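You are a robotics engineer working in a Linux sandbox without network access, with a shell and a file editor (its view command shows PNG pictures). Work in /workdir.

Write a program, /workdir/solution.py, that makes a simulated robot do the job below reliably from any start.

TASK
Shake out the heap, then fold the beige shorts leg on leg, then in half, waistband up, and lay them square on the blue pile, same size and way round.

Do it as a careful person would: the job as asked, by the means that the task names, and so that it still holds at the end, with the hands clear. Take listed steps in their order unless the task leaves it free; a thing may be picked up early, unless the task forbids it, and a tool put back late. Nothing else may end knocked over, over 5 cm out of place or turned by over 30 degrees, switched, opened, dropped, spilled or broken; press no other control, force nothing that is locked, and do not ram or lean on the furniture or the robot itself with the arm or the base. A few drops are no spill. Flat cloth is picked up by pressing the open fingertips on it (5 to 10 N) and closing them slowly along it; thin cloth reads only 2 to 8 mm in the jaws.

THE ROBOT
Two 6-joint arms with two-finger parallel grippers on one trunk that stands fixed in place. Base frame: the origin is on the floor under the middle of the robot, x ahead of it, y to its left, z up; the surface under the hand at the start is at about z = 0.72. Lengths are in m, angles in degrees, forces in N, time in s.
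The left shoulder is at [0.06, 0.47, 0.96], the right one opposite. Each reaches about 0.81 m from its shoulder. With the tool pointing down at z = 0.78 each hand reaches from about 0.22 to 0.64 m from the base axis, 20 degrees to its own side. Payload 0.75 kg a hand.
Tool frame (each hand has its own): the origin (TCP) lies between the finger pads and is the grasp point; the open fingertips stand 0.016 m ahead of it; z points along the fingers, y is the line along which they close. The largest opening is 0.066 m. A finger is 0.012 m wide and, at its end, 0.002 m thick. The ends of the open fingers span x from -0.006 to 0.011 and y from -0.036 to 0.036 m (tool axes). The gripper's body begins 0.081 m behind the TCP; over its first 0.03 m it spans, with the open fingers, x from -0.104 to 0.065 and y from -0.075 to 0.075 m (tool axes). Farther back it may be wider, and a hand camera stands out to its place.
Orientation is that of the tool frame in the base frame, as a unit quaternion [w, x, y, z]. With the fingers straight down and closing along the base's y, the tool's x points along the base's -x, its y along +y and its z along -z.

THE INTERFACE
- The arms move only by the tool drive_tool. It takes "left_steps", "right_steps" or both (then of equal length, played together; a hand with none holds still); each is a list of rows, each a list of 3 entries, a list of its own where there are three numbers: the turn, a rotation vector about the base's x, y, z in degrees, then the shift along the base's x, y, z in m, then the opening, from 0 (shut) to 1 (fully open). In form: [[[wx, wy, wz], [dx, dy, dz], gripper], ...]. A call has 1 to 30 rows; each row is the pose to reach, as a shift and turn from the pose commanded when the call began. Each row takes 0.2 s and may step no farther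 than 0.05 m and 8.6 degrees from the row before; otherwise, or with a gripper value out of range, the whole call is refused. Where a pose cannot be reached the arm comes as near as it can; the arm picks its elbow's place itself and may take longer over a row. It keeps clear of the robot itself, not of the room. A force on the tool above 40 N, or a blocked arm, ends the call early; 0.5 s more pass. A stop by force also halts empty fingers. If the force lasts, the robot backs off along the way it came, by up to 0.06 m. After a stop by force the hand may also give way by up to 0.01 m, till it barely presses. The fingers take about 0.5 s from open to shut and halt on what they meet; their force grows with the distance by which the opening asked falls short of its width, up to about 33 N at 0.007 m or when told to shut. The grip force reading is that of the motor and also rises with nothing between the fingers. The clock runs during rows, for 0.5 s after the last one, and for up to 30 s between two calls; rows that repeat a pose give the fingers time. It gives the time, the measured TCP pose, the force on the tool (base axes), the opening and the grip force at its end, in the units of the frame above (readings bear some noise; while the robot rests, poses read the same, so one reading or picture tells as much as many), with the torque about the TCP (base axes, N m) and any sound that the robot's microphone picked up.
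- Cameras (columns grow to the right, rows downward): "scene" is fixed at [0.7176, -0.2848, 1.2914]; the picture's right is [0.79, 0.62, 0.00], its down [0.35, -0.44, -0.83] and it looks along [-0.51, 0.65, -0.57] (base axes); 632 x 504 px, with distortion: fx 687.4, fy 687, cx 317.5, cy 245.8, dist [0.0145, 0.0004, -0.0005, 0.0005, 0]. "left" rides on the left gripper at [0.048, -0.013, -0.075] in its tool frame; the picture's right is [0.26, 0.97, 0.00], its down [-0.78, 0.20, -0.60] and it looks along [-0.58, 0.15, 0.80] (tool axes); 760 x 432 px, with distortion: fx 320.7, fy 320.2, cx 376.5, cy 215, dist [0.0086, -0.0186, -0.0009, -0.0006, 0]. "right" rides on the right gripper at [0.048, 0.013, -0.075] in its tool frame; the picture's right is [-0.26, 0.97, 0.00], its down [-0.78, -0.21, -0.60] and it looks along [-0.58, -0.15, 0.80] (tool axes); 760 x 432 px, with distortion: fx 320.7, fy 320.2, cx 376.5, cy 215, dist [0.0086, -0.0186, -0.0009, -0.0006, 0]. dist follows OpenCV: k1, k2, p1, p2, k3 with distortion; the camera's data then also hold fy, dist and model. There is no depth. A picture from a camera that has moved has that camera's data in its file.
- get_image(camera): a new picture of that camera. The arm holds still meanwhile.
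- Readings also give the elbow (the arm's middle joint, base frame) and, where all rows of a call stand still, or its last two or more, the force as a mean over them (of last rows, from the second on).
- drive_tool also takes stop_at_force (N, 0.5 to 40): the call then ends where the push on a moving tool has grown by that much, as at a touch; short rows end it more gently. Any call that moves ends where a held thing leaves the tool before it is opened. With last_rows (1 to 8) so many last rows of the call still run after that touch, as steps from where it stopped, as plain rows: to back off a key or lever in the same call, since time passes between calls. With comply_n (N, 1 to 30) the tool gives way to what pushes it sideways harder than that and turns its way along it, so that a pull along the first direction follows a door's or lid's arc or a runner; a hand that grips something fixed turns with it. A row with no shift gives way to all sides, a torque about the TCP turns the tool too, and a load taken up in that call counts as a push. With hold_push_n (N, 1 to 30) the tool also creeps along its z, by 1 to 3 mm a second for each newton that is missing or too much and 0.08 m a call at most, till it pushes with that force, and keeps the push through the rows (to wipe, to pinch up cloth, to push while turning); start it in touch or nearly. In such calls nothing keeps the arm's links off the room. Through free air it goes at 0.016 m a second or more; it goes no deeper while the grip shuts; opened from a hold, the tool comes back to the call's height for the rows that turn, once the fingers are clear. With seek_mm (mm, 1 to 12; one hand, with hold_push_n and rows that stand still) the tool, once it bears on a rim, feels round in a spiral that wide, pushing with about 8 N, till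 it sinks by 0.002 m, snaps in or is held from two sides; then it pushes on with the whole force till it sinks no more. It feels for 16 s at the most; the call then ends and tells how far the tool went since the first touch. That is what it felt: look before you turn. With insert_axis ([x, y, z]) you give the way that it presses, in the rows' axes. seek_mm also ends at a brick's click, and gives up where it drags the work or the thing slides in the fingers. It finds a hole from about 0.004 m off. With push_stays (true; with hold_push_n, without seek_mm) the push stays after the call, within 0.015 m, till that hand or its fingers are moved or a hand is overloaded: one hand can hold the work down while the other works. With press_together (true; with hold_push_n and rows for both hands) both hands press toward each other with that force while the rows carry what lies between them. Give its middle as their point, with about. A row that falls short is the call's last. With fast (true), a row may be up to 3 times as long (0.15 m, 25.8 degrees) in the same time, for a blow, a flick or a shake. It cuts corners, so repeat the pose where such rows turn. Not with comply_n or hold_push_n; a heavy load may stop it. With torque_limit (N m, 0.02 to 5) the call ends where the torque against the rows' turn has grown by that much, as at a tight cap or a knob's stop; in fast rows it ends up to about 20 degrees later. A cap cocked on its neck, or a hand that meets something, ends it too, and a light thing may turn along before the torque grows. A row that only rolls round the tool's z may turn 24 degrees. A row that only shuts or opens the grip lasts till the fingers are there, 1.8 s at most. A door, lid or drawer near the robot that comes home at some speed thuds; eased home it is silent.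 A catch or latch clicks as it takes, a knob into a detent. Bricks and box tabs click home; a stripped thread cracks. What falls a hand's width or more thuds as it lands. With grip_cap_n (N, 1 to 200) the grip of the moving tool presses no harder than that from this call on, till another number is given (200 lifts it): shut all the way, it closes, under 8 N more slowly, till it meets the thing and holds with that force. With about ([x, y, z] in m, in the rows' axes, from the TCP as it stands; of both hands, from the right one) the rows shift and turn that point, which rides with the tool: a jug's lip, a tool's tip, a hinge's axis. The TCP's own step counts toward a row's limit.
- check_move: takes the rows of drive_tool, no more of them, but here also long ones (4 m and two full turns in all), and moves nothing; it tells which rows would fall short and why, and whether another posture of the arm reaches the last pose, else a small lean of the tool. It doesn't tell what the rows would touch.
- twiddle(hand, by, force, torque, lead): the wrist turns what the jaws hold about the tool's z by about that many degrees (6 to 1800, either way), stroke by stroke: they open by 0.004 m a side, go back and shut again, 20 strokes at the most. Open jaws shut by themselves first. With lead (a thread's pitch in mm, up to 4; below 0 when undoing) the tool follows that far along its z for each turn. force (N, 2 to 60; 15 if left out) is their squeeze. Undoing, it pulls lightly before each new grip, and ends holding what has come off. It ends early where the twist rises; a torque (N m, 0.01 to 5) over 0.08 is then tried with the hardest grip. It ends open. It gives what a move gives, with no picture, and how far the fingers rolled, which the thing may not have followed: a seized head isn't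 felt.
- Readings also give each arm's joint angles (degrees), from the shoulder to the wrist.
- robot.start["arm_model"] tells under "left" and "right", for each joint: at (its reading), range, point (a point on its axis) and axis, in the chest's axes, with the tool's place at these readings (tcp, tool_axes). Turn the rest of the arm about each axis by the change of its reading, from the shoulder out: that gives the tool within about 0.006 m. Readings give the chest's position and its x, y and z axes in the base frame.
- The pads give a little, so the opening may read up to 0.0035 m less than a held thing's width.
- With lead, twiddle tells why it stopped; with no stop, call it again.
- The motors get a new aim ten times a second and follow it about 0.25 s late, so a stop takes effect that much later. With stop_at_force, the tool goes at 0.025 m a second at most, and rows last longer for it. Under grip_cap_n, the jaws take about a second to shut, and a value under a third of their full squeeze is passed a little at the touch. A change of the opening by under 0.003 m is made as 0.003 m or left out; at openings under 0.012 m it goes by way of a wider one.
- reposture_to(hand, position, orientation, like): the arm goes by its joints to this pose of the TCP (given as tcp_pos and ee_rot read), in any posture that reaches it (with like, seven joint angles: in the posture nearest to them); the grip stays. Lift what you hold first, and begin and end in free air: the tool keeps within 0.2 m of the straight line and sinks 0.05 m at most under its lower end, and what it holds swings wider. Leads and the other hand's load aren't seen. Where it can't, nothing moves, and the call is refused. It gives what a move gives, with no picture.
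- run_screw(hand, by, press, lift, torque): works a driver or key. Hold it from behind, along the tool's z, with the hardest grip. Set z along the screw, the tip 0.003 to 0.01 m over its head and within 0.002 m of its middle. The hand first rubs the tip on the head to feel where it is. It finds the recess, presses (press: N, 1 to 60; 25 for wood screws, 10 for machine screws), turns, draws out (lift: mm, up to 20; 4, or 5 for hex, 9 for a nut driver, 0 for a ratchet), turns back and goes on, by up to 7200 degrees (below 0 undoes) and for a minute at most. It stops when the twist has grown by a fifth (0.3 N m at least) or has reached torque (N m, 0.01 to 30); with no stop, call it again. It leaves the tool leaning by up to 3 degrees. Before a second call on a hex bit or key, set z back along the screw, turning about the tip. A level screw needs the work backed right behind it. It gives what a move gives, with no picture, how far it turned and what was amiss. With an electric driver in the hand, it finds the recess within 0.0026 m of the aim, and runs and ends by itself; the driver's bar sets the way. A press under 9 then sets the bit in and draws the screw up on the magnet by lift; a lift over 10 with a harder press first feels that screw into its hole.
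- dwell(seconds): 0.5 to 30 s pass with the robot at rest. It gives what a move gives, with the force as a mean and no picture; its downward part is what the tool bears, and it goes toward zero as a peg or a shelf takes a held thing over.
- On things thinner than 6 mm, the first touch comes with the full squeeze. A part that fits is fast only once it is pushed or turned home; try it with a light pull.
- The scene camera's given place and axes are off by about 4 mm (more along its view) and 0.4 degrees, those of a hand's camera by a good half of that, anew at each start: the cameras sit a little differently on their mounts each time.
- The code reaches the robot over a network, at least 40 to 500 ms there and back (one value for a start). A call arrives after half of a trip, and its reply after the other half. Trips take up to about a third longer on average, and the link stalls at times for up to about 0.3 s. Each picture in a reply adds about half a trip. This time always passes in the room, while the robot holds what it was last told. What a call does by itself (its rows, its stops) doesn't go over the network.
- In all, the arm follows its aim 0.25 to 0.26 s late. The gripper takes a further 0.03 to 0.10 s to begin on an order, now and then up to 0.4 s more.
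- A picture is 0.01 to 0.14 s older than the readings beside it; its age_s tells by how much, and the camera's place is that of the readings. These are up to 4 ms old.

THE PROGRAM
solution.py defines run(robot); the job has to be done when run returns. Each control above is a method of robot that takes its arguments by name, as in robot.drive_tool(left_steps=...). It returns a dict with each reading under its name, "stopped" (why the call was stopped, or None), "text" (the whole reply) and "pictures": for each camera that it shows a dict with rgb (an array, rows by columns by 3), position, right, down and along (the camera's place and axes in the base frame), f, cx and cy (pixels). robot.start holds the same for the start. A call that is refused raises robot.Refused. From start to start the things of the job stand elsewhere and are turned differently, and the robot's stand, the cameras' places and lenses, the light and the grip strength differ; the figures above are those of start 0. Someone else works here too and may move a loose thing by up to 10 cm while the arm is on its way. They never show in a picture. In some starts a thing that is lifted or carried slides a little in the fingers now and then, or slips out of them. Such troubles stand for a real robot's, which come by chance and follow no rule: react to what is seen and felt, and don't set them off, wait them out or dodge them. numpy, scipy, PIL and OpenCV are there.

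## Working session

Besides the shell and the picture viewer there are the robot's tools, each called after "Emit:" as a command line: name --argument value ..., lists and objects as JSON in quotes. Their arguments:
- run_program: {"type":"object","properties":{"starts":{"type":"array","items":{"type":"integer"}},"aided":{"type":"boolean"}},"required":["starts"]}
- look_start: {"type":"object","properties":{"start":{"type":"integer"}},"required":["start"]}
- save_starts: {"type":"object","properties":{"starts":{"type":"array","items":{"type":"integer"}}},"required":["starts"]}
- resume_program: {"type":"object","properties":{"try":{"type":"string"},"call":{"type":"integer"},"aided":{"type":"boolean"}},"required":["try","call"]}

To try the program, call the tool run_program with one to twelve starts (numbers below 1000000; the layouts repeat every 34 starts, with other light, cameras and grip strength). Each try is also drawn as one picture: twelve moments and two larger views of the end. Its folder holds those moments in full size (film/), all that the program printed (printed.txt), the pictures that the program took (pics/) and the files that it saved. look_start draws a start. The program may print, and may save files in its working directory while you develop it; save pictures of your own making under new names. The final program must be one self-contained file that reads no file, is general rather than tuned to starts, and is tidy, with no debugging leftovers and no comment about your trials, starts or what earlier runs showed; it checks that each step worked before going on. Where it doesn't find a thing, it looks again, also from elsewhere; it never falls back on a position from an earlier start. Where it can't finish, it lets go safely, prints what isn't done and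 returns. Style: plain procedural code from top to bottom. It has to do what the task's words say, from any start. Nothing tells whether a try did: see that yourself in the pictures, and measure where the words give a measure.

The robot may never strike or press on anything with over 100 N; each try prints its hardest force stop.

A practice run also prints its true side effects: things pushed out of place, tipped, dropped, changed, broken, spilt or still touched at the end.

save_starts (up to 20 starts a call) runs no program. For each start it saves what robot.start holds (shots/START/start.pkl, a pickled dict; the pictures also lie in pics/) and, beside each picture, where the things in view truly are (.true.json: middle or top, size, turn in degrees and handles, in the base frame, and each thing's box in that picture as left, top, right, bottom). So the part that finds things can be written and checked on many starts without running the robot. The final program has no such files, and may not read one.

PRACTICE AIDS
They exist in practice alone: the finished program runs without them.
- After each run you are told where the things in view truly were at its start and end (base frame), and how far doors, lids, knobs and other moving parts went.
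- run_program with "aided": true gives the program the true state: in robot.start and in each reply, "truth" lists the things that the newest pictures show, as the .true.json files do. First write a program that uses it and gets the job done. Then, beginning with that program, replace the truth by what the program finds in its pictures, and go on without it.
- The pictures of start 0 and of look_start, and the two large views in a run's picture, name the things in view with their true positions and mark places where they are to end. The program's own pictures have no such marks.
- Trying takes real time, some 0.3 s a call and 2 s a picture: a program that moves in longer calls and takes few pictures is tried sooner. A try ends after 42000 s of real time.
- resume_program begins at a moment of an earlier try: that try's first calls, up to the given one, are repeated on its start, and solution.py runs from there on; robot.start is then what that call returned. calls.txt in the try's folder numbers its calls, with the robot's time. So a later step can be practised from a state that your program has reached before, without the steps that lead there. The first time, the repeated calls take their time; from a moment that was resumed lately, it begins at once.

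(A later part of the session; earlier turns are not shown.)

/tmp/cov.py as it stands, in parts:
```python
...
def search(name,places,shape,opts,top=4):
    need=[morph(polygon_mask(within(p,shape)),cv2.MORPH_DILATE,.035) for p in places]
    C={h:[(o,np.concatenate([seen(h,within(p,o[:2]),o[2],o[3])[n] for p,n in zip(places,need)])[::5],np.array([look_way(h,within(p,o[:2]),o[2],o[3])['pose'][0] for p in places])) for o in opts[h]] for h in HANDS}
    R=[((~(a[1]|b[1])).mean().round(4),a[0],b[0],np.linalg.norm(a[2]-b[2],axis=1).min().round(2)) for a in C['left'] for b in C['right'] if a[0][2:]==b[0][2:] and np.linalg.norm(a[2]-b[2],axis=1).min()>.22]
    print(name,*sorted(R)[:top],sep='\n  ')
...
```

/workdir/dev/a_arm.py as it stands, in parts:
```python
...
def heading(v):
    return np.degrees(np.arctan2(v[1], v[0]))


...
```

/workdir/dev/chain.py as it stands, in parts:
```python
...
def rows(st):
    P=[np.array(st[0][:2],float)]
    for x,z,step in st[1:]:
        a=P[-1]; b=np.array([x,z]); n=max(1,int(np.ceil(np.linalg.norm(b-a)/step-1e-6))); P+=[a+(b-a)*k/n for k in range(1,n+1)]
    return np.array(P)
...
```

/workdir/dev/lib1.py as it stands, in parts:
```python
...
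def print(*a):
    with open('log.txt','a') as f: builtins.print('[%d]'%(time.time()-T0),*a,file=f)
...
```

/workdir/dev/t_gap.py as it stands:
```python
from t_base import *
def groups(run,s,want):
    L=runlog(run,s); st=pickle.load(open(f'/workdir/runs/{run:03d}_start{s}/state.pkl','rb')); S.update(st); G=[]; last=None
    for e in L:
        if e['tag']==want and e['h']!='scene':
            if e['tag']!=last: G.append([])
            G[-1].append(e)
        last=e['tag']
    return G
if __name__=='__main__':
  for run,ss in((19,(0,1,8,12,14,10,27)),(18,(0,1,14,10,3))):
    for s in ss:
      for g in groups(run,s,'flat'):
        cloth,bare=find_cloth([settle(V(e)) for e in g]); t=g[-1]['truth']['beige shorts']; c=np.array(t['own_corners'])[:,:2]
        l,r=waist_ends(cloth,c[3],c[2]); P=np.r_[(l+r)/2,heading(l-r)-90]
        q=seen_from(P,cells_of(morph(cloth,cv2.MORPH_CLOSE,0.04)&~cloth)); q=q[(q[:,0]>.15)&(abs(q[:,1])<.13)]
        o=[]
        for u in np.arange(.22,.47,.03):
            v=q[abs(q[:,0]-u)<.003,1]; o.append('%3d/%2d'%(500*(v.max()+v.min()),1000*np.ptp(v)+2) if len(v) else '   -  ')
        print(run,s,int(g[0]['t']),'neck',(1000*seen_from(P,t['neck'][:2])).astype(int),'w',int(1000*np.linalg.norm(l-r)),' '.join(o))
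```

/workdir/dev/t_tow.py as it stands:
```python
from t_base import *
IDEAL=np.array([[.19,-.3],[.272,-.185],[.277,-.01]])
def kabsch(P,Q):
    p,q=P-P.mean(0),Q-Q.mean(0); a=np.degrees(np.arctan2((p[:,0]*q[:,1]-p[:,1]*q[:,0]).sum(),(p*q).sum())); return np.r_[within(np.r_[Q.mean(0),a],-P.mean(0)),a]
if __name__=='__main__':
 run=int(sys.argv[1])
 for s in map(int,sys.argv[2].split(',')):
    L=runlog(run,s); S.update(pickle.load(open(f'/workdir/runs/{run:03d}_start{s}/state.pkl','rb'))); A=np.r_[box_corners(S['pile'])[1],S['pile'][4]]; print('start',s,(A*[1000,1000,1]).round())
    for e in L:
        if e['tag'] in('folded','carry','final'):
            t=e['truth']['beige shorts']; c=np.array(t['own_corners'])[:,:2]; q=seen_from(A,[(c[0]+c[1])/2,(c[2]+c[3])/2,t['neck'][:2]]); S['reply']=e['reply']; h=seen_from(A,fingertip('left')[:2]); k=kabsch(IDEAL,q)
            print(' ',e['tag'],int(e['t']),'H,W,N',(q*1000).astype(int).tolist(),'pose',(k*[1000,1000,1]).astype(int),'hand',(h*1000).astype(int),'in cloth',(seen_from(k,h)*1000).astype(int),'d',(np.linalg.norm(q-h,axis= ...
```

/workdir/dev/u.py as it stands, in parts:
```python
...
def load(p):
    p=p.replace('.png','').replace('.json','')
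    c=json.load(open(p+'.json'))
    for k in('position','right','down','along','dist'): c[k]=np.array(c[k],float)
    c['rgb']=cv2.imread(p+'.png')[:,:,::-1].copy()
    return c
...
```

```bash
cd /workdir/dev; cat t_size.py; cat t_base.py; cat t_top.py; ls ../runs/028_start204/pics | wc -l
```

```text
from t_tow import *
from t_gap import groups
run=int(sys.argv[1]); ims=[]
for s in map(int,sys.argv[2].split(',')):
    G=groups(run,s,'pile')
    if not G or not groups(run,s,'folded'): continue
    pile=find_pile([settle(V(e)) for e in G[-1]]); S['pile']=fit_box(pile); S['goal']=S['pile'][[0,1,4]]; S['shape']=seen_from(S['goal'],outline(pile)); A=seen_from(S['goal'],box_corners(S['pile'])[1]); out=[]
    for g in groups(run,s,'folded')+groups(run,s,'end'):
        W=[settle(V(e)) for e in g]; t=g[-1]['truth']['beige shorts']; c=np.array(t['own_corners'])[:,:2]; k=kabsch(IDEAL+A,np.array([(c[0]+c[1])/2,(c[2]+c[3])/2,t['neck'][:2]])); tg=g[0]['tag']
        if tg=='end':
            guess=S['goal']; p=find_shape(W,guess,guess[:2],.3); m=blobs(morph((cloth_evidence(W,.772)>0)&box_mask(S['pile'],.05),cv2.MORPH_OPEN,.004))[0]; q=seen_from(S['goal'],outline(m)); b=g[-1]['truth'].get('folded blue shorts'); B=np.r_[b['centre'][:2],b['yaw']+90]; Q=seen_from(B,np.array(t['corners'])[:,:2])
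            out.append('E out n,r,f,l %s true %s'%((np.r_[-q.min(0),q.max(0)]*1000-[139,155]*2).round().astype(int).tolist(),(np.r_[-Q.min(0),Q.max(0)]*1000-[139,158]*2).round().astype(int).tolist()))
        else:
            h=fingertip('left')[:2]; a=k[2]-10; guess=np.r_[within(np.r_[h,a],-A-[.033,-.02]),a]; p=find_shape(W,guess,h,1); m=find_cloth(W)[0]; ln=outline(m); ln=ln[np.linalg.norm(ln-h,axis=1)>.13]; C=np.array(t['corners'])[:,:2]
            out.append('F %s true %s fill %.2f %.2f'%((np.ptp(seen_from(p,ln),axis=0)*1000).round(),(np.linalg.norm(C-np.roll(C,1,0),axis=1)*1000).round(),m[polygon_mask(within(p,S['shape']))].mean(),polygon_mask(within(p,S['shape']))[m].mean()))
        im=rgbmap(W,.772 if tg=='end' else .732); poly(im,within(p,S['shape']),(255,0,0)); poly(im,outline(m),(255,255,0)); poly(im,np.array(t['corners'])[:,:2],(0,255,255)); im=np.pad(im,((0,200),(0,200),(0,0))); ims.append(lab(cv2.resize(pic(im,p[0]-.24,p[0]+.24,p[1]-.24,p[1]+.24),(480,480)),str(s)))
    print(s,' | '.join(out).replace(', ',','))
mont(ims,'/workdir/tmp/a.png',int(sys.argv[3]),int(sys.argv[4]))
import sys,time;sys.path.insert(0,'/workdir/dev')
from u import *
import os
for f in ('a_arm','b_see','c_find'):
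    if os.path.exists(f'/workdir/dev/{f}.py'): exec(compile(open(f'/workdir/dev/{f}.py').read(),f'/workdir/dev/{f}.py','exec'))
def note(*a): pass
np.set_printoptions(precision=2,suppress=True,linewidth=220,legacy='1.25')
def V(e):
    S['reply']=e['reply']; v=make_view(e['h'],load(e['file'])); v['tag']=e['tag']; v['truth']=e['truth']; return v
def setup(run,s,fresh=False):
    L=runlog(run,s); f=f'/workdir/tmp/fit_{run}_{s}.pkl'
    if os.path.exists(f) and not fresh: S['fit']=pickle.load(open(f,'rb')); return L
    W=[V(e) for e in L if e['tag'] in('start','survey')]; t=time.time()
    S['fit']={'table':guess_table(W),'scene':np.zeros(6),'left':np.zeros(12),'right':np.zeros(12)}; t0=S['fit']['table'].copy()
    calibrate(W,(0.15,0.08,0.04)); S['fit']['board']=b0=guess_board(W,fit_box(find_pile(W))); calibrate(W,(0.04,0.02))
    b=[e for e in L if e['tag']=='survey'][-1]['truth'].get('pile board'); B=S['fit']['board']
    if b: print(s,'%.1fs'%(time.time()-t),'table',S['fit']['table'].round(3),'init',((t0-S['fit']['table'])[:4]*1000).round(),'board0',((b0[:2]-b['centre'][:2])*1000).round(),'err',((B[:2]-b['centre'][:2])*1000).round(),(B[2:4]*1000).round(),round((B[4]-b['yaw']+45)%90-45,1))
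    pickle.dump(S['fit'],open(f,'wb')); return L
def pic(im,x0,x1,y0,y1,k=2):
    a,b=np.round(to_cell([[x0,y0],[x1,y1]])).astype(int); a=np.maximum(a,0)
    return np.ascontiguousarray(im[a[1]*k:b[1]*k,a[0]*k:b[0]*k].transpose(1,0,2)[::-1,::-1,::-1])
def rgbmap(W,z,k=2):
    rows,cols=np.mgrid[0:MAP_SHAPE[0]*k,0:MAP_SHAPE[1]*k]/k; P=np.dstack([to_table(np.dstack([cols,rows])),np.full(rows.shape,z)]).astype(np.float32); out=np.zeros(P.shape,np.uint8)
    for v in W[::-1]:
        uv=project(v,P).astype(np.float32); m=cv2.remap(v['kind'],uv,None,0,borderValue=HIDDEN); m=(m!=HIDDEN)&((m!=0)|(out.sum(2)==0)); out[m]=cv2.remap(v['rgb'],uv,None,1)[m]
    return out
def cp(p,k=2): return tuple(np.round(to_cell(p)*k).astype(int).tolist())
def poly(im,P,col,k=2,closed=True): cv2.polylines(im,[np.int32(np.round(to_cell(P)*k))],closed,col,1)
from t_base import *
run=int(sys.argv[1]); want=sys.argv[3].split(','); box=list(map(float,sys.argv[4].split(','))); ims=[]
for s in map(int,sys.argv[2].split(',')):
    L=runlog(run,s); S['fit']=pickle.load(open(f'/workdir/runs/{run:03d}_start{s}/state.pkl','rb'))['fit']; groups=[]; last=None
    for e in L:
        if e['tag'] in want and e['h']!='scene':
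            if e['tag']!=last: groups.append([])
            groups[-1].append(e)
        last=e['tag']
    for g in groups:
        W=[settle(V(e)) for e in g]; z=0.77 if g[0]['tag'] in('end','pile','check') else 0.726; im=rgbmap(W,z); t=g[-1]['truth'].get('beige shorts'); c=np.array(t['centre'][:2])
        if z>.75: c=np.array(g[-1]['truth']['pile board']['centre'][:2])
        for i,p in enumerate(t['own_corners']): cv2.circle(im,cp(p),4,[(255,255,0),(0,255,255),(255,0,0),(255,0,255)][i],1)
        ims.append(lab(cv2.resize(pic(np.pad(im,((0,200),(0,200),(0,0))),max(c[0]-box[0],.08),max(c[0]-box[0],.08)+2*box[0],c[1]-box[1],c[1]+box[1]),(int(box[1]*2000),int(box[0]*2000))),'%d %s %.0f'%(s,g[0]['tag'],g[0]['t'])))
mont(ims,'/workdir/tmp/a.png',int(sys.argv[5]),int(sys.argv[6]))
146
```

```bash
cd /workdir/dev; python3 t_size.py 28 204,205,206,207,211,217,221,224,226,233 6 330
```

```text
204 F [279. 293.] true [266. 191. 287. 238.] fill 0.95 0.97 | E out n,r,f,l [4,-10,-10,-14] true [-17,-28,-2,-18]
205 F [292. 305.] true [276. 211. 283. 240.] fill 0.95 0.94 | E out n,r,f,l [7,-8,-10,-8] true [-3,-22,1,-1]
206 F [287. 323.] true [273. 159. 326. 268.] fill 0.94 0.92 | F [276. 301.] true [252. 245. 186. 272.] fill 0.90 0.93 | E out n,r,f,l [12,-6,-10,-10] true [-12,16,5,-16] | E out n,r,f,l [13,-6,-10,-10] true [-17,0,48,-36]
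207 F [292. 310.] true [235. 190. 308. 268.] fill 0.97 0.95 | E out n,r,f,l [-12,-11,-10,-11] true [-7,-17,6,1]
211 F [291. 306.] true [271. 189. 291. 241.] fill 0.93 0.93 | E out n,r,f,l [5,-5,-10,-6] true [0,10,4,-19]
217 F [285. 325.] true [271. 184. 305. 244.] fill 0.98 0.93 | E out n,r,f,l [-12,-7,-14,5] true [-4,-6,5,3]
221 F [284. 324.] true [272. 191. 310. 204.] fill 0.92 0.96 | F [282. 304.] true [239. 206. 296. 240.] fill 0.93 0.95 | E out n,r,f,l [25,-7,-12,-10] true [9,-14,-12,10] | E out n,r,f,l [10,-7,-11,-10] true [-6,-13,-12,-17]
224 F [298. 318.] true [270. 191. 305. 240.] fill 0.97 0.93 | E out n,r,f,l [12,-5,-13,-9] true [6,0,3,-19]
226 F [286. 315.] true [237. 194. 297. 242.] fill 0.92 0.97 | E out n,r,f,l [10,-10,-12,-11] true [2,-12,-4,-8]
233 F [266. 333.] true [299. 163. 318. 212.] fill 0.93 0.93 | E out n,r,f,l [24,-10,-13,-11] true [24,1,0,6]
```

View /workdir/tmp/a.png

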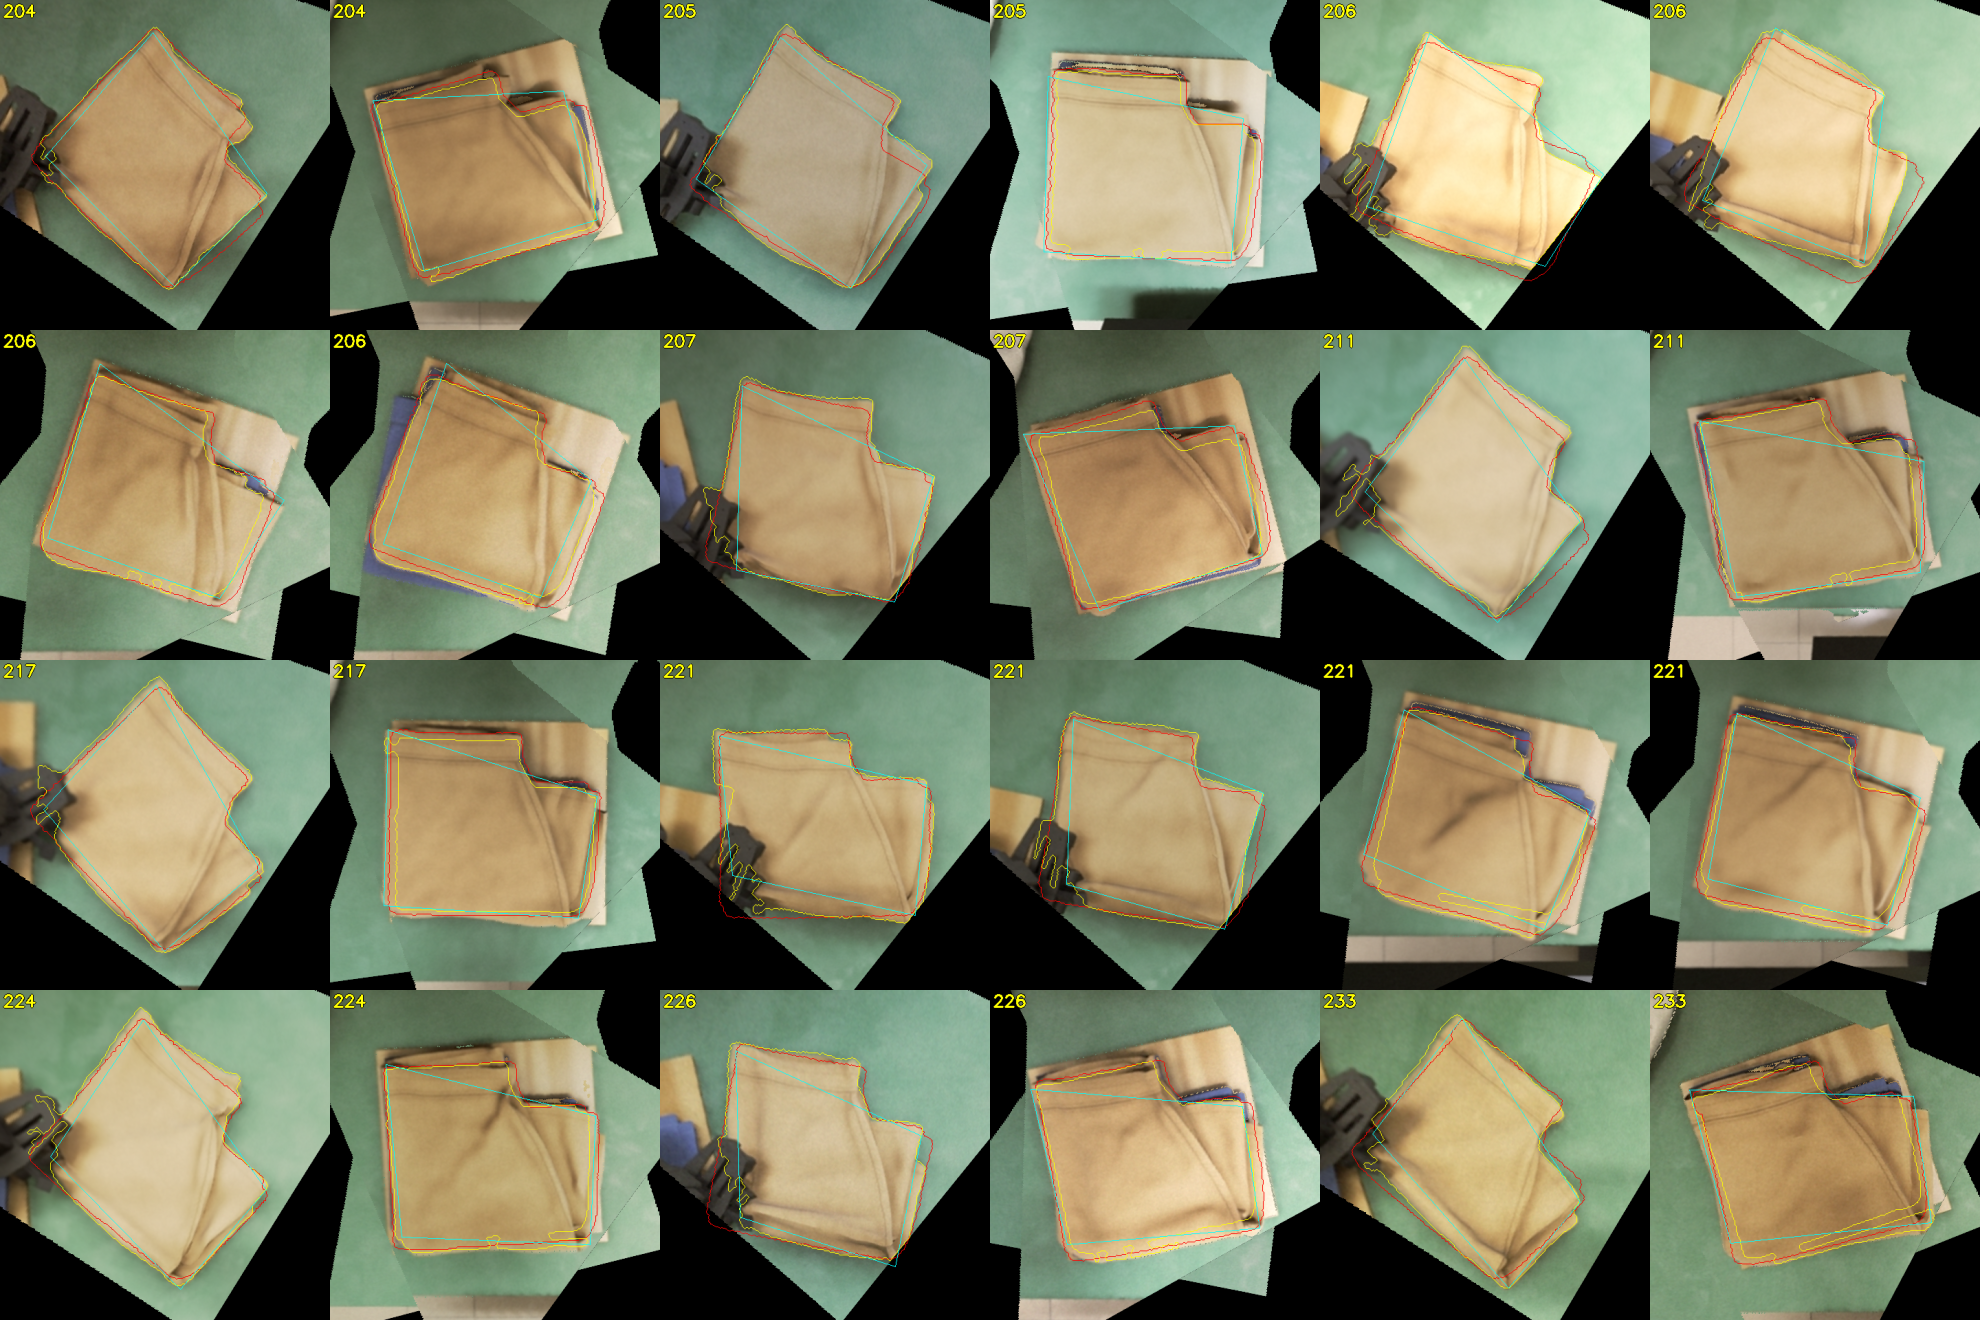

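```bash
cd /workdir/runs; for s in 221 233 226 207 217; do echo == $s; grep -E "] (towed|folded|stacked|survey|pile)" 028_start$s/log.txt | cut -d'|' -f2- | cut -c1-170 | head -11; done; echo; grep -v -E "TRUTH|] (low|shut|hover)" 028_start210/log.txt | cut -d'|' -f2- | cut -c1-150 | awk 'NR>1' | head -50
```

```text
== 221
9.3] survey 0.182 [0.653, -0.388, 0.301, 0.22, 23.839] [0.381, 0.394, 0.274, 0.312, -12.339] [-0.1, 0.1, -0.1, 0.4, 1.3, -1.9] [-0.4, -0.5, 0.3, 1.5, 0.5, 1.1]
169.0] pile [0.002, 0.0, 0.0] 0.983
214.2] folded [0.466, 0.053, -1.0] grip [-0.087, 0.093] 0.013
220.8] towed 0.0 aim [0.425, 0.3, -29.786] hand [0.424, 0.294, 0.794] seen [0.419, 0.175, -45.786] grip [-0.081, 0.086]
222.5] towed 0.001 aim [0.445, 0.381, -45.53] hand [0.446, 0.381, 0.795] seen [0.428, 0.26, -49.53] grip [-0.081, 0.092]
223.9] towed 0.001 aim [0.419, 0.445, -35.702] hand [0.421, 0.443, 0.796] seen [0.423, 0.318, -40.702] grip [-0.083, 0.093]
225.1] towed 0.004 aim [0.383, 0.485, -27.062] hand [0.383, 0.487, 0.798] seen [0.406, 0.364, -31.062] grip [-0.083, 0.093]
226.4] towed 0.013 aim [0.341, 0.506, -18.189] hand [0.343, 0.506, 0.801] seen [0.39, 0.386, -20.189] grip [-0.086, 0.096]
227.4] towed 0.017 aim [0.318, 0.516, -13.498] hand [0.319, 0.516, 0.802] seen [0.382, 0.398, -12.498] grip [-0.087, 0.101]
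235.7] stacked [-0.013, 0.003, -5.159] 0.028 [0.386, 0.39, 0.752]
459.9] pile [0.004, 0.002, 0.0] 0.981
== 233
11.3] survey 0.18 [0.553, -0.2, 0.289, 0.225, 4.399] [0.447, 0.622, 0.271, 0.309, 19.058] [-1.1, 0.1, 0.2, 3.8, 1.0, -2.3] [-0.0, -0.6, 0.4, 0.9, -0.9, 1.4]
221.9] pile [0.004, 0.004, 0.0] 0.993
273.5] folded [0.468, 0.254, -41.0] grip [-0.082, 0.102] 0.021
280.5] towed 0.0 aim [0.611, 0.541, -57.221] hand [0.606, 0.542, 0.825] seen [0.558, 0.438, -60.221] grip [-0.067, 0.093]
283.7] towed 0.001 aim [0.553, 0.634, -31.125] hand [0.554, 0.627, 0.812] seen [0.562, 0.496, -37.125] grip [-0.086, 0.101]
285.7] towed 0.001 aim [0.489, 0.689, -16.354] hand [0.491, 0.689, 0.815] seen [0.549, 0.57, -14.354] grip [-0.086, 0.101]
287.4] towed 0.001 aim [0.418, 0.696, 5.72] hand [0.419, 0.698, 0.821] seen [0.517, 0.611, 8.72] grip [-0.084, 0.101]
288.9] towed 0.008 aim [0.368, 0.69, 21.996] hand [0.371, 0.691, 0.824] seen [0.485, 0.622, 18.996] grip [-0.086, 0.103]
290.2] towed 0.003 aim [0.347, 0.704, 20.688] hand [0.345, 0.705, 0.824] seen [0.463, 0.63, 19.688] grip [-0.085, 0.11]
299.7] stacked [-0.009, -0.008, -4.37] 0.023 [0.457, 0.619, 0.752]
== 226
9.3] survey 0.191 [0.593, -0.397, 0.3, 0.222, -7.595] [0.44, 0.408, 0.274, 0.309, 12.2] [-0.7, 0.1, -0.1, 1.4, -1.3, -1.3] [-0.5, -0.0, 0.3, 0.7, -0.8, 0.6]
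167.2] pile [0.002, 0.0, 0.0] 0.988
211.9] folded [0.486, 0.086, -11.0] grip [-0.082, 0.088] 0.018
218.7] towed 0.001 aim [0.57, 0.321, -56.745] hand [0.567, 0.315, 0.797] seen [0.528, 0.202, -59.745] grip [-0.079, 0.09]
220.3] towed 0.001 aim [0.545, 0.415, -39.157] hand [0.545, 0.412, 0.79] seen [0.553, 0.284, -40.157] grip [-0.089, 0.093]
221.7] towed 0.001 aim [0.477, 0.465, -18.362] hand [0.481, 0.466, 0.795] seen [0.527, 0.347, -22.362] grip [-0.089, 0.093]
223.2] towed 0.002 aim [0.414, 0.485, -3.765] hand [0.415, 0.486, 0.797] seen [0.505, 0.393, 1.235] grip [-0.089, 0.095]
224.4] towed 0.01 aim [0.365, 0.48, 14.673] hand [0.366, 0.482, 0.799] seen [0.477, 0.404, 12.673] grip [-0.09, 0.101]
225.4] towed 0.006 aim [0.345, 0.496, 14.165] hand [0.344, 0.494, 0.8] seen [0.458, 0.411, 12.165] grip [-0.094, 0.105]
233.9] stacked [-0.004, -0.007, -2.036] 0.011 [0.437, 0.405, 0.752]
== 207
15.9] survey 0.188 [0.635, -0.424, 0.296, 0.222, -2.411] [0.457, 0.427, 0.272, 0.308, 14.036] [1.0, -0.2, 0.0, -2.9, -1.6, -2.0] [1.1, 0.1, 0.2, -3.5, -1.0, 1.7]
210.5] pile [0.004, 0.002, 0.0] 0.99
250.8] folded [0.511, 0.082, -13.0] grip [-0.099, 0.106] 0.017
258.8] towed 0.001 aim [0.597, 0.354, -58.383] hand [0.596, 0.346, 0.799] seen [0.559, 0.212, -57.383] grip [-0.094, 0.103]
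261.5] towed 0.001 aim [0.562, 0.452, -36.522] hand [0.563, 0.448, 0.789] seen [0.594, 0.303, -32.522] grip [-0.104, 0.105]
264.1] towed 0.0 aim [0.481, 0.487, -10.211] hand [0.482, 0.487, 0.794] seen [0.569, 0.369, -7.211] grip [-0.101, 0.106]
266.6] towed 0.002 aim [0.409, 0.481, 12.004] hand [0.41, 0.484, 0.798] seen [0.529, 0.405, 14.004] grip [-0.097, 0.106]
268.8] towed 0.006 aim [0.363, 0.495, 19.748] hand [0.364, 0.493, 0.8] seen [0.494, 0.425, 17.748] grip [-0.103, 0.105]
270.9] towed 0.003 aim [0.347, 0.513, 16.013] hand [0.347, 0.514, 0.802] seen [0.474, 0.435, 16.013] grip [-0.1, 0.111]
282.4] stacked [0.007, -0.002, 2.976] 0.014 [0.457, 0.426, 0.752]
== 217
10.0] survey 0.235 [0.626, -0.223, 0.295, 0.223, -4.399] [0.492, 0.538, 0.272, 0.311, -1.432] [0.8, -0.2, -0.4, -3.3, 0.1, -0.4] [1.3, 0.5, -0.3, -4.8, 0.6, -1.4]
162.0] pile [0.002, 0.0, 0.0] 0.995
195.8] folded [0.471, 0.175, -47.0] grip [-0.1, 0.108] 0.016
202.5] towed 0.0 aim [0.613, 0.46, -64.328] hand [0.614, 0.454, 0.797] seen [0.554, 0.325, -66.328] grip [-0.094, 0.107]
204.2] towed 0.0 aim [0.579, 0.55, -43.052] hand [0.581, 0.541, 0.789] seen [0.575, 0.392, -45.052] grip [-0.101, 0.11]
205.8] towed 0.001 aim [0.521, 0.601, -25.432] hand [0.522, 0.601, 0.791] seen [0.564, 0.459, -26.432] grip [-0.101, 0.109]
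207.1] towed 0.001 aim [0.461, 0.624, -10.118] hand [0.463, 0.627, 0.793] seen [0.54, 0.507, -10.118] grip [-0.097, 0.104]
208.4] towed 0.002 aim [0.421, 0.638, -0.588] hand [0.42, 0.639, 0.794] seen [0.519, 0.526, -2.588] grip [-0.104, 0.108]
209.5] towed 0.002 aim [0.4, 0.655, -0.414] hand [0.399, 0.655, 0.795] seen [0.497, 0.54, -2.414] grip [-0.102, 0.11]
217.9] stacked [0.003, 0.0, 0.018] 0.003 [0.493, 0.538, 0.752]

11.2] survey 0.14 [0.57, -0.147, 0.297, 0.252, -9.09] [0.402, 0.63, 0.271, 0.311, 15.306] [0.5, -0.3, -0.0, -2.3, -0.7, -1.4] [-2.1, -0.3, 0.0, 5.0, 0
25.1] basket [0.566, -0.151, -9.09] [[0.569, -0.147, 0.765], -6.0]
40.9] basket [0.784, -0.209, 1.897] [[0.784, -0.191, 0.765], 2.0]
40.9] PASS 0
46.5]    corner * [0.308, 0.151] 95 round 1.9 span 0.0
46.5]    corner   [0.356, 0.076] 81 round 4.8 span 0.0
46.5]    corner   [0.512, 0.114] 132 round 6.6 span 0.0
48.5] track [-2.0, -2.0] 0.975
52.8] press left [0.328, 0.154, 0.739] err [6, -4, -1] r [-1.1, 0.6, -0.3] Fz 8.5 w 47.2 g 0.5
58.2] lift left [0.324, 0.161, 0.774] err [-2, 3, -10] r [0.9, -0.9, -0.1] Fz -8.6 w 2.6 g 13.3
63.5] shake left [0.392, 0.109, 1.407] err [10, -3, -5] r [0.8, 0.7, -1.0] Fz -19.2 w 2.6 g 12.8
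73.3]    corner   [0.457, -0.007] 125 round 4.6 span 0.218
76.6]    corner   [0.479, 0.025] 119 round 5.9 span 0.25
79.9]    corner   [0.501, 0.06] 108 round 4.4 span 0.288
89.3] shake left [0.38, 0.126, 1.402] err [9, -4, -8] r [-0.9, 0.7, -1.2] Fz -17.1 w 2.7 g 13.5
99.2]    corner   [0.522, 0.248] 80 round 3.3 span 0.23
102.5]    corner   [0.518, 0.039] 124 round 6.7 span 0.223
102.5]    corner   [0.257, 0.334] 128 round 6.9 span 0.367
102.5]    corner   [0.46, 0.026] 113 round 7.1 span 0.253
105.8]    corner   [0.471, 0.062] 115 round 6.5 span 0.285
115.3] shake left [0.423, 0.086, 1.332] err [1, -2, -3] r [-0.7, 1.6, -0.1] Fz -19.5 w 2.7 g 13.9
121.8] PASS 1
126.8]    corner   [0.611, -0.005] 106 round 3.8 span 0.0
126.8]    corner   [0.366, -0.014] 122 round 5.7 span 0.0
126.8] VISION WRONG [0.611, -0.005]
136.3] track [24.0, -24.0] 0.777
140.2] press left [0.594, 0.019, 0.744] err [6, -2, 1] r [-0.4, -1.4, 0.3] Fz 12.8 w 47.0 g 0.1
142.3] STOPPED stopped in row 4 (left hand): the held thing left the tool; the commanded pose is now the measured one  [5, 6]
146.1] lift left [0.586, 0.026, 0.776] err [1, 2, -13] r [-0.3, 1.0, -0.1] Fz -10.7 w 5.0 g 14.3
157.0]    corner   [0.62, -0.021] tip span 0.0
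157.0]    corner   [0.324, 0.146] 112 round 3.5 span 0.0
157.0]    corner   [0.381, -0.031] 114 round 5.0 span 0.0
157.0]    corner   [0.681, 0.181] 79 round 6.3 span 0.0
157.0] VISION WRONG [0.62, -0.021]
170.7] track [0.0, 0.0] 0.983
174.4] press left [0.341, 0.136, 0.739] err [6, -6, -1] r [-0.5, 1.4, -0.0] Fz 6.5 w 48.0 g 0.2
179.7] lift left [0.333, 0.143, 0.771] err [-4, 3, -13] r [0.2, -1.2, 0.1] Fz -9.0 w 2.5 g 14.5
185.3] shake left [0.391, 0.102, 1.406] err [8, -10, -6] r [0.5, 1.4, -0.3] Fz -18.2 w 2.5 g 14.3
195.2]    corner   [0.559, 0.321] 77 round 4.1 span 0.278
195.2]    corner   [0.196, 0.29] 114 round 4.3 span 0.482
195.2]    corner   [0.426, -0.038] 109 round 4.7 span 0.254
198.8]    corner   [0.56, 0.329] 74 round 4.9 span 0.181
198.8]    corner   [0.198, 0.288] 114 round 4.3 span 0.408
202.1]    corner   [0.525, 0.082] 118 round 5.0 span 0.27
202.1]    corner   [0.197, 0.288] 111 round 4.4 span 0.323
211.6] shake left [0.377, 0.126, 1.404] err [6, -4, -6] r [-0.4, 1.0, -0.6] Fz -17.1 w 2.6 g 14.7
221.5]    corner   [0.488, 0.343] 95 round 2.5 span 0.317
221.5]    corner   [0.21, 0.374] 124 round 5.3 span 0.512
221.5]    corner   [0.408, 0.011] 110 round 4.4 span 0.248
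224.8]    corner   [0.489, 0.344] 84 round 3.5 span 0.21
```

```bash
cd /workdir/dev; python3 t_top.py 28 209,204,205,206,207,211,217,221,224,226,233 doubled 0.24,0.3 5 400
```

```text
(no output)
```

View /workdir/tmp/a.png

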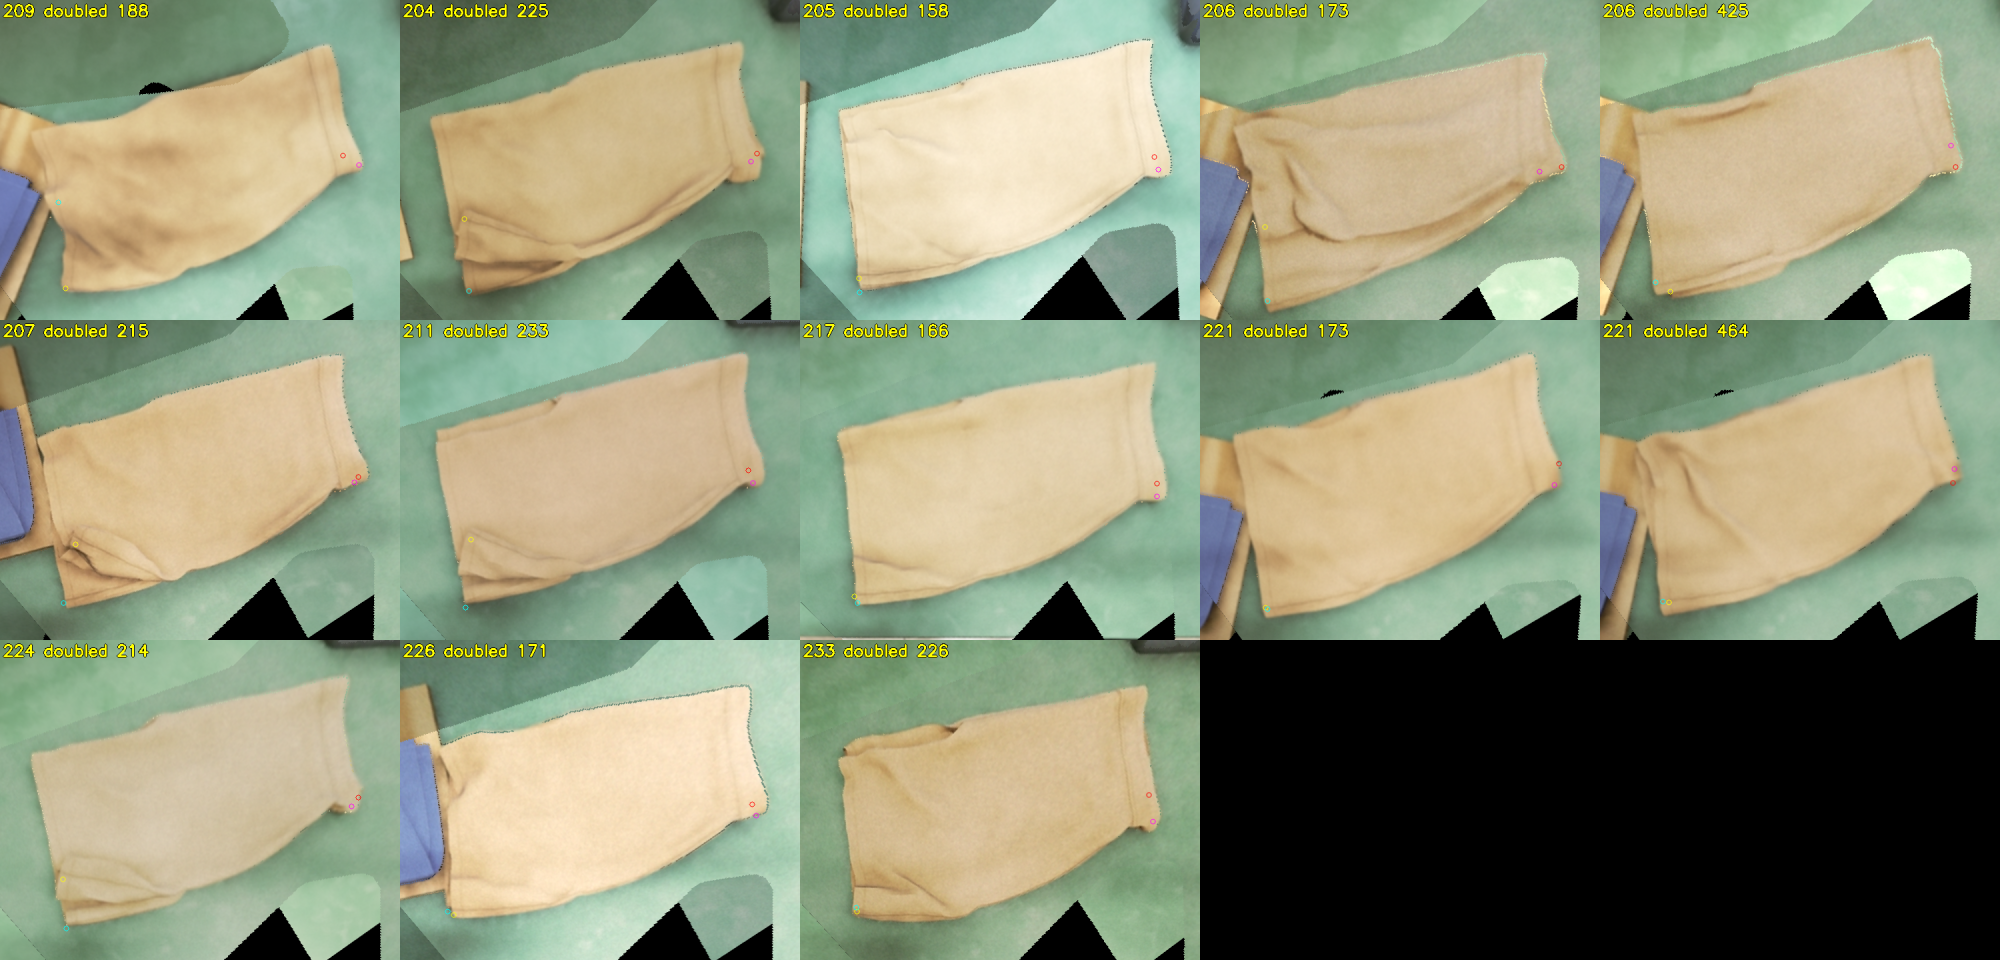

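```bash
cd /workdir/dev; cat > t_yaw.py <<'E'
from t_base import *
import re
for d in sorted(glob.glob('/workdir/runs/%s_start*'%sys.argv[1])):
    L=pickle.load(open(d+'/log.pkl','rb')); txt=open(d+'/log.txt').read()
    seen=[eval(x) for x in re.findall(r'towed .* seen (\[.*?\])',txt)]; st=[eval(x) for x in re.findall(r'stacked (\[.*?\])',txt)]
    pile=eval(re.search(r'survey \S+ (?:\[.*?\]|None) (\[.*?\])',txt).group(1)); i=0;k=0; rows=[]
    for j,e in enumerate(L):
        t=e['truth'].get('beige shorts')
        if e['tag']=='carry':
            c=np.array(t['own_corners'])[:,:2]; P=np.array([(c[0]+c[1])/2,(c[2]+c[3])/2,t['neck'][:2]]); rows.append((seen[i],P,np.array(t['centre'][:2]))); i+=1
        if e['tag']=='end' and rows:
            e=L[j+1]; t=e['truth']['beige shorts']
            c=np.array(t['own_corners'])[:,:2]; P=np.array([(c[0]+c[1])/2,(c[2]+c[3])/2,t['neck'][:2]]); end=pile[4]+st[k][2]; h=heading(P[2]-P[0])
            print(d[-3:],'end',np.round(np.array(st[k])*[1000,1000,1]),'true yaw-end',[round(heading(r[1][2]-r[1][0])-h,1) for r in rows[-4:]],'seen-true',[round(r[0][2]-end-heading(r[1][2]-r[1][0])+h,1) for r in rows],'rel',((P-rows[-1][1]).mean(0)*1000).round(),'seen-end',((np.array(rows[-1][0][:2])-pile[:2]-st[k][:2])*1000).round()); rows=[];k+=1
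E
python3 t_yaw.py 028; python3 t_yaw.py 027
```

```text
204 end [ 3. -4.  1.] true yaw-end [-18.3, -2.0, 1.1, 0.1] seen-true [2.7, 0.2, -1.5, -0.3, -0.8, -0.1] rel [-0.  0.] seen-end [14. 10.]
205 end [-2. -3.  0.] true yaw-end [-18.6, -5.9, -1.1, 0.3] seen-true [1.0, -1.4, -2.9, -2.7, -1.4, -2.3] rel [0. 0.] seen-end [4. 5.]
206 end [-2. -5.  1.] true yaw-end [-19.8, -8.4, -1.8, 0.3] seen-true [-1.6, -4.4, -6.2, -4.7, -3.5, -4.3] rel [-0.  0.] seen-end [4. 6.]
206 end [-7. -4. -0.] true yaw-end [-22.6, -7.3, -1.6, 0.0] seen-true [1.6, 1.6, 1.8, 1.0, 0.2, -1.0] rel [ 0. -0.] seen-end [18.  4.]
207 end [ 7. -2.  3.] true yaw-end [-21.5, -2.3, 2.5, -0.0] seen-true [0.3, -1.3, -2.7, -0.7, -1.8, -1.0] rel [1. 1.] seen-end [10. 10.]
211 end [-2. -8. -1.] true yaw-end [-26.0, -8.6, -2.1, -0.2] seen-true [3.4, 1.7, -0.7, -1.4, -0.2, -2.8] rel [-0.  0.] seen-end [6. 1.]
217 end [3. 0. 0.] true yaw-end [-20.4, -6.6, -0.2, 0.6] seen-true [-1.0, -2.5, -4.7, -2.1, -0.9, -1.6] rel [-1.  1.] seen-end [2. 2.]
221 end [-13.   3.  -5.] true yaw-end [-23.4, -14.4, -5.1, 0.1] seen-true [1.9, -0.2, 0.2, 0.9, 2.5, 4.9] rel [1. 1.] seen-end [14.  1.]
221 end [-8. -5.  0.] true yaw-end [-20.8, -10.8, -4.2, 0.0] seen-true [1.3, -1.7, -2.1, -2.3, -2.5, 0.0] rel [0. 1.] seen-end [13.  8.]
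224 end [-6. -8. -1.] true yaw-end [-23.5, -11.4, -3.6, 0.1] seen-true [-1.1, -1.9, -3.9, -2.0, 0.2, -2.1] rel [0. 1.] seen-end [8. 5.]
226 end [-4. -7. -2.] true yaw-end [-27.8, -12.5, -1.7, -1.1] seen-true [0.7, -2.6, -4.8, 3.5, 4.2, 3.1] rel [-2.  2.] seen-end [22. 10.]
233 end [-9. -8. -4.] true yaw-end [-26.6, -10.8, -0.7, -0.2] seen-true [-0.6, -4.3, -2.5, 4.9, 5.0, 5.2] rel [-0.  0.] seen-end [25. 16.]
181 end [-7. -3. -2.] true yaw-end [-21.3, -10.8, -3.5, -1.3] seen-true [1.8, 0.2, -0.9, 1.7, 2.0, 3.3] rel [-3.  3.] seen-end [12.  6.]
188 end [-26.  -1.  -2.] true yaw-end [-29.4, -18.1, -9.6, -3.1] seen-true [2.0, 1.3, 1.2, 1.0, 2.2, 5.1] rel [-8.  8.] seen-end [24.  2.]
189 end [-8.  5. -4.] true yaw-end [-18.6, -13.8, -6.6, -1.5] seen-true [1.4, -1.3, -2.8, -0.2, 0.8, 3.5] rel [-3.  7.] seen-end [8. 3.]
193 end [ 3. -6.  0.] true yaw-end [-23.4, -8.1, -2.1, -0.7] seen-true [-0.7, -1.4, -3.4, 0.4, 0.2, 0.7] rel [-2.  2.] seen-end [ 8. 10.]
195 end [-1. -3.  0.] true yaw-end [-20.7, -8.5, -3.1, -0.0] seen-true [0.8, -0.5, -3.0, -3.0, -2.0, -3.0] rel [0. 0.] seen-end [ 1. -2.]
198 end [-3. -1.  2.] true yaw-end [-25.3, -12.1, -4.6, -2.3] seen-true [-3.0, -4.5, -6.1, -4.7, -1.2, -1.7] rel [-8.  6.] seen-end [10.  2.]
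200 end [-19.   6.  -4.] true yaw-end [-23.0, -12.2, -5.1, -0.9] seen-true [1.1, -0.6, -1.6, -3.4, 1.8, 1.9] rel [-3.  4.] seen-end [16. -1.]
```

```bash
cd /workdir/dev; python3 t_top.py 28 210 fan3,fan16,fan26 0.28,0.3 6 330
```

```text
(no output)
```

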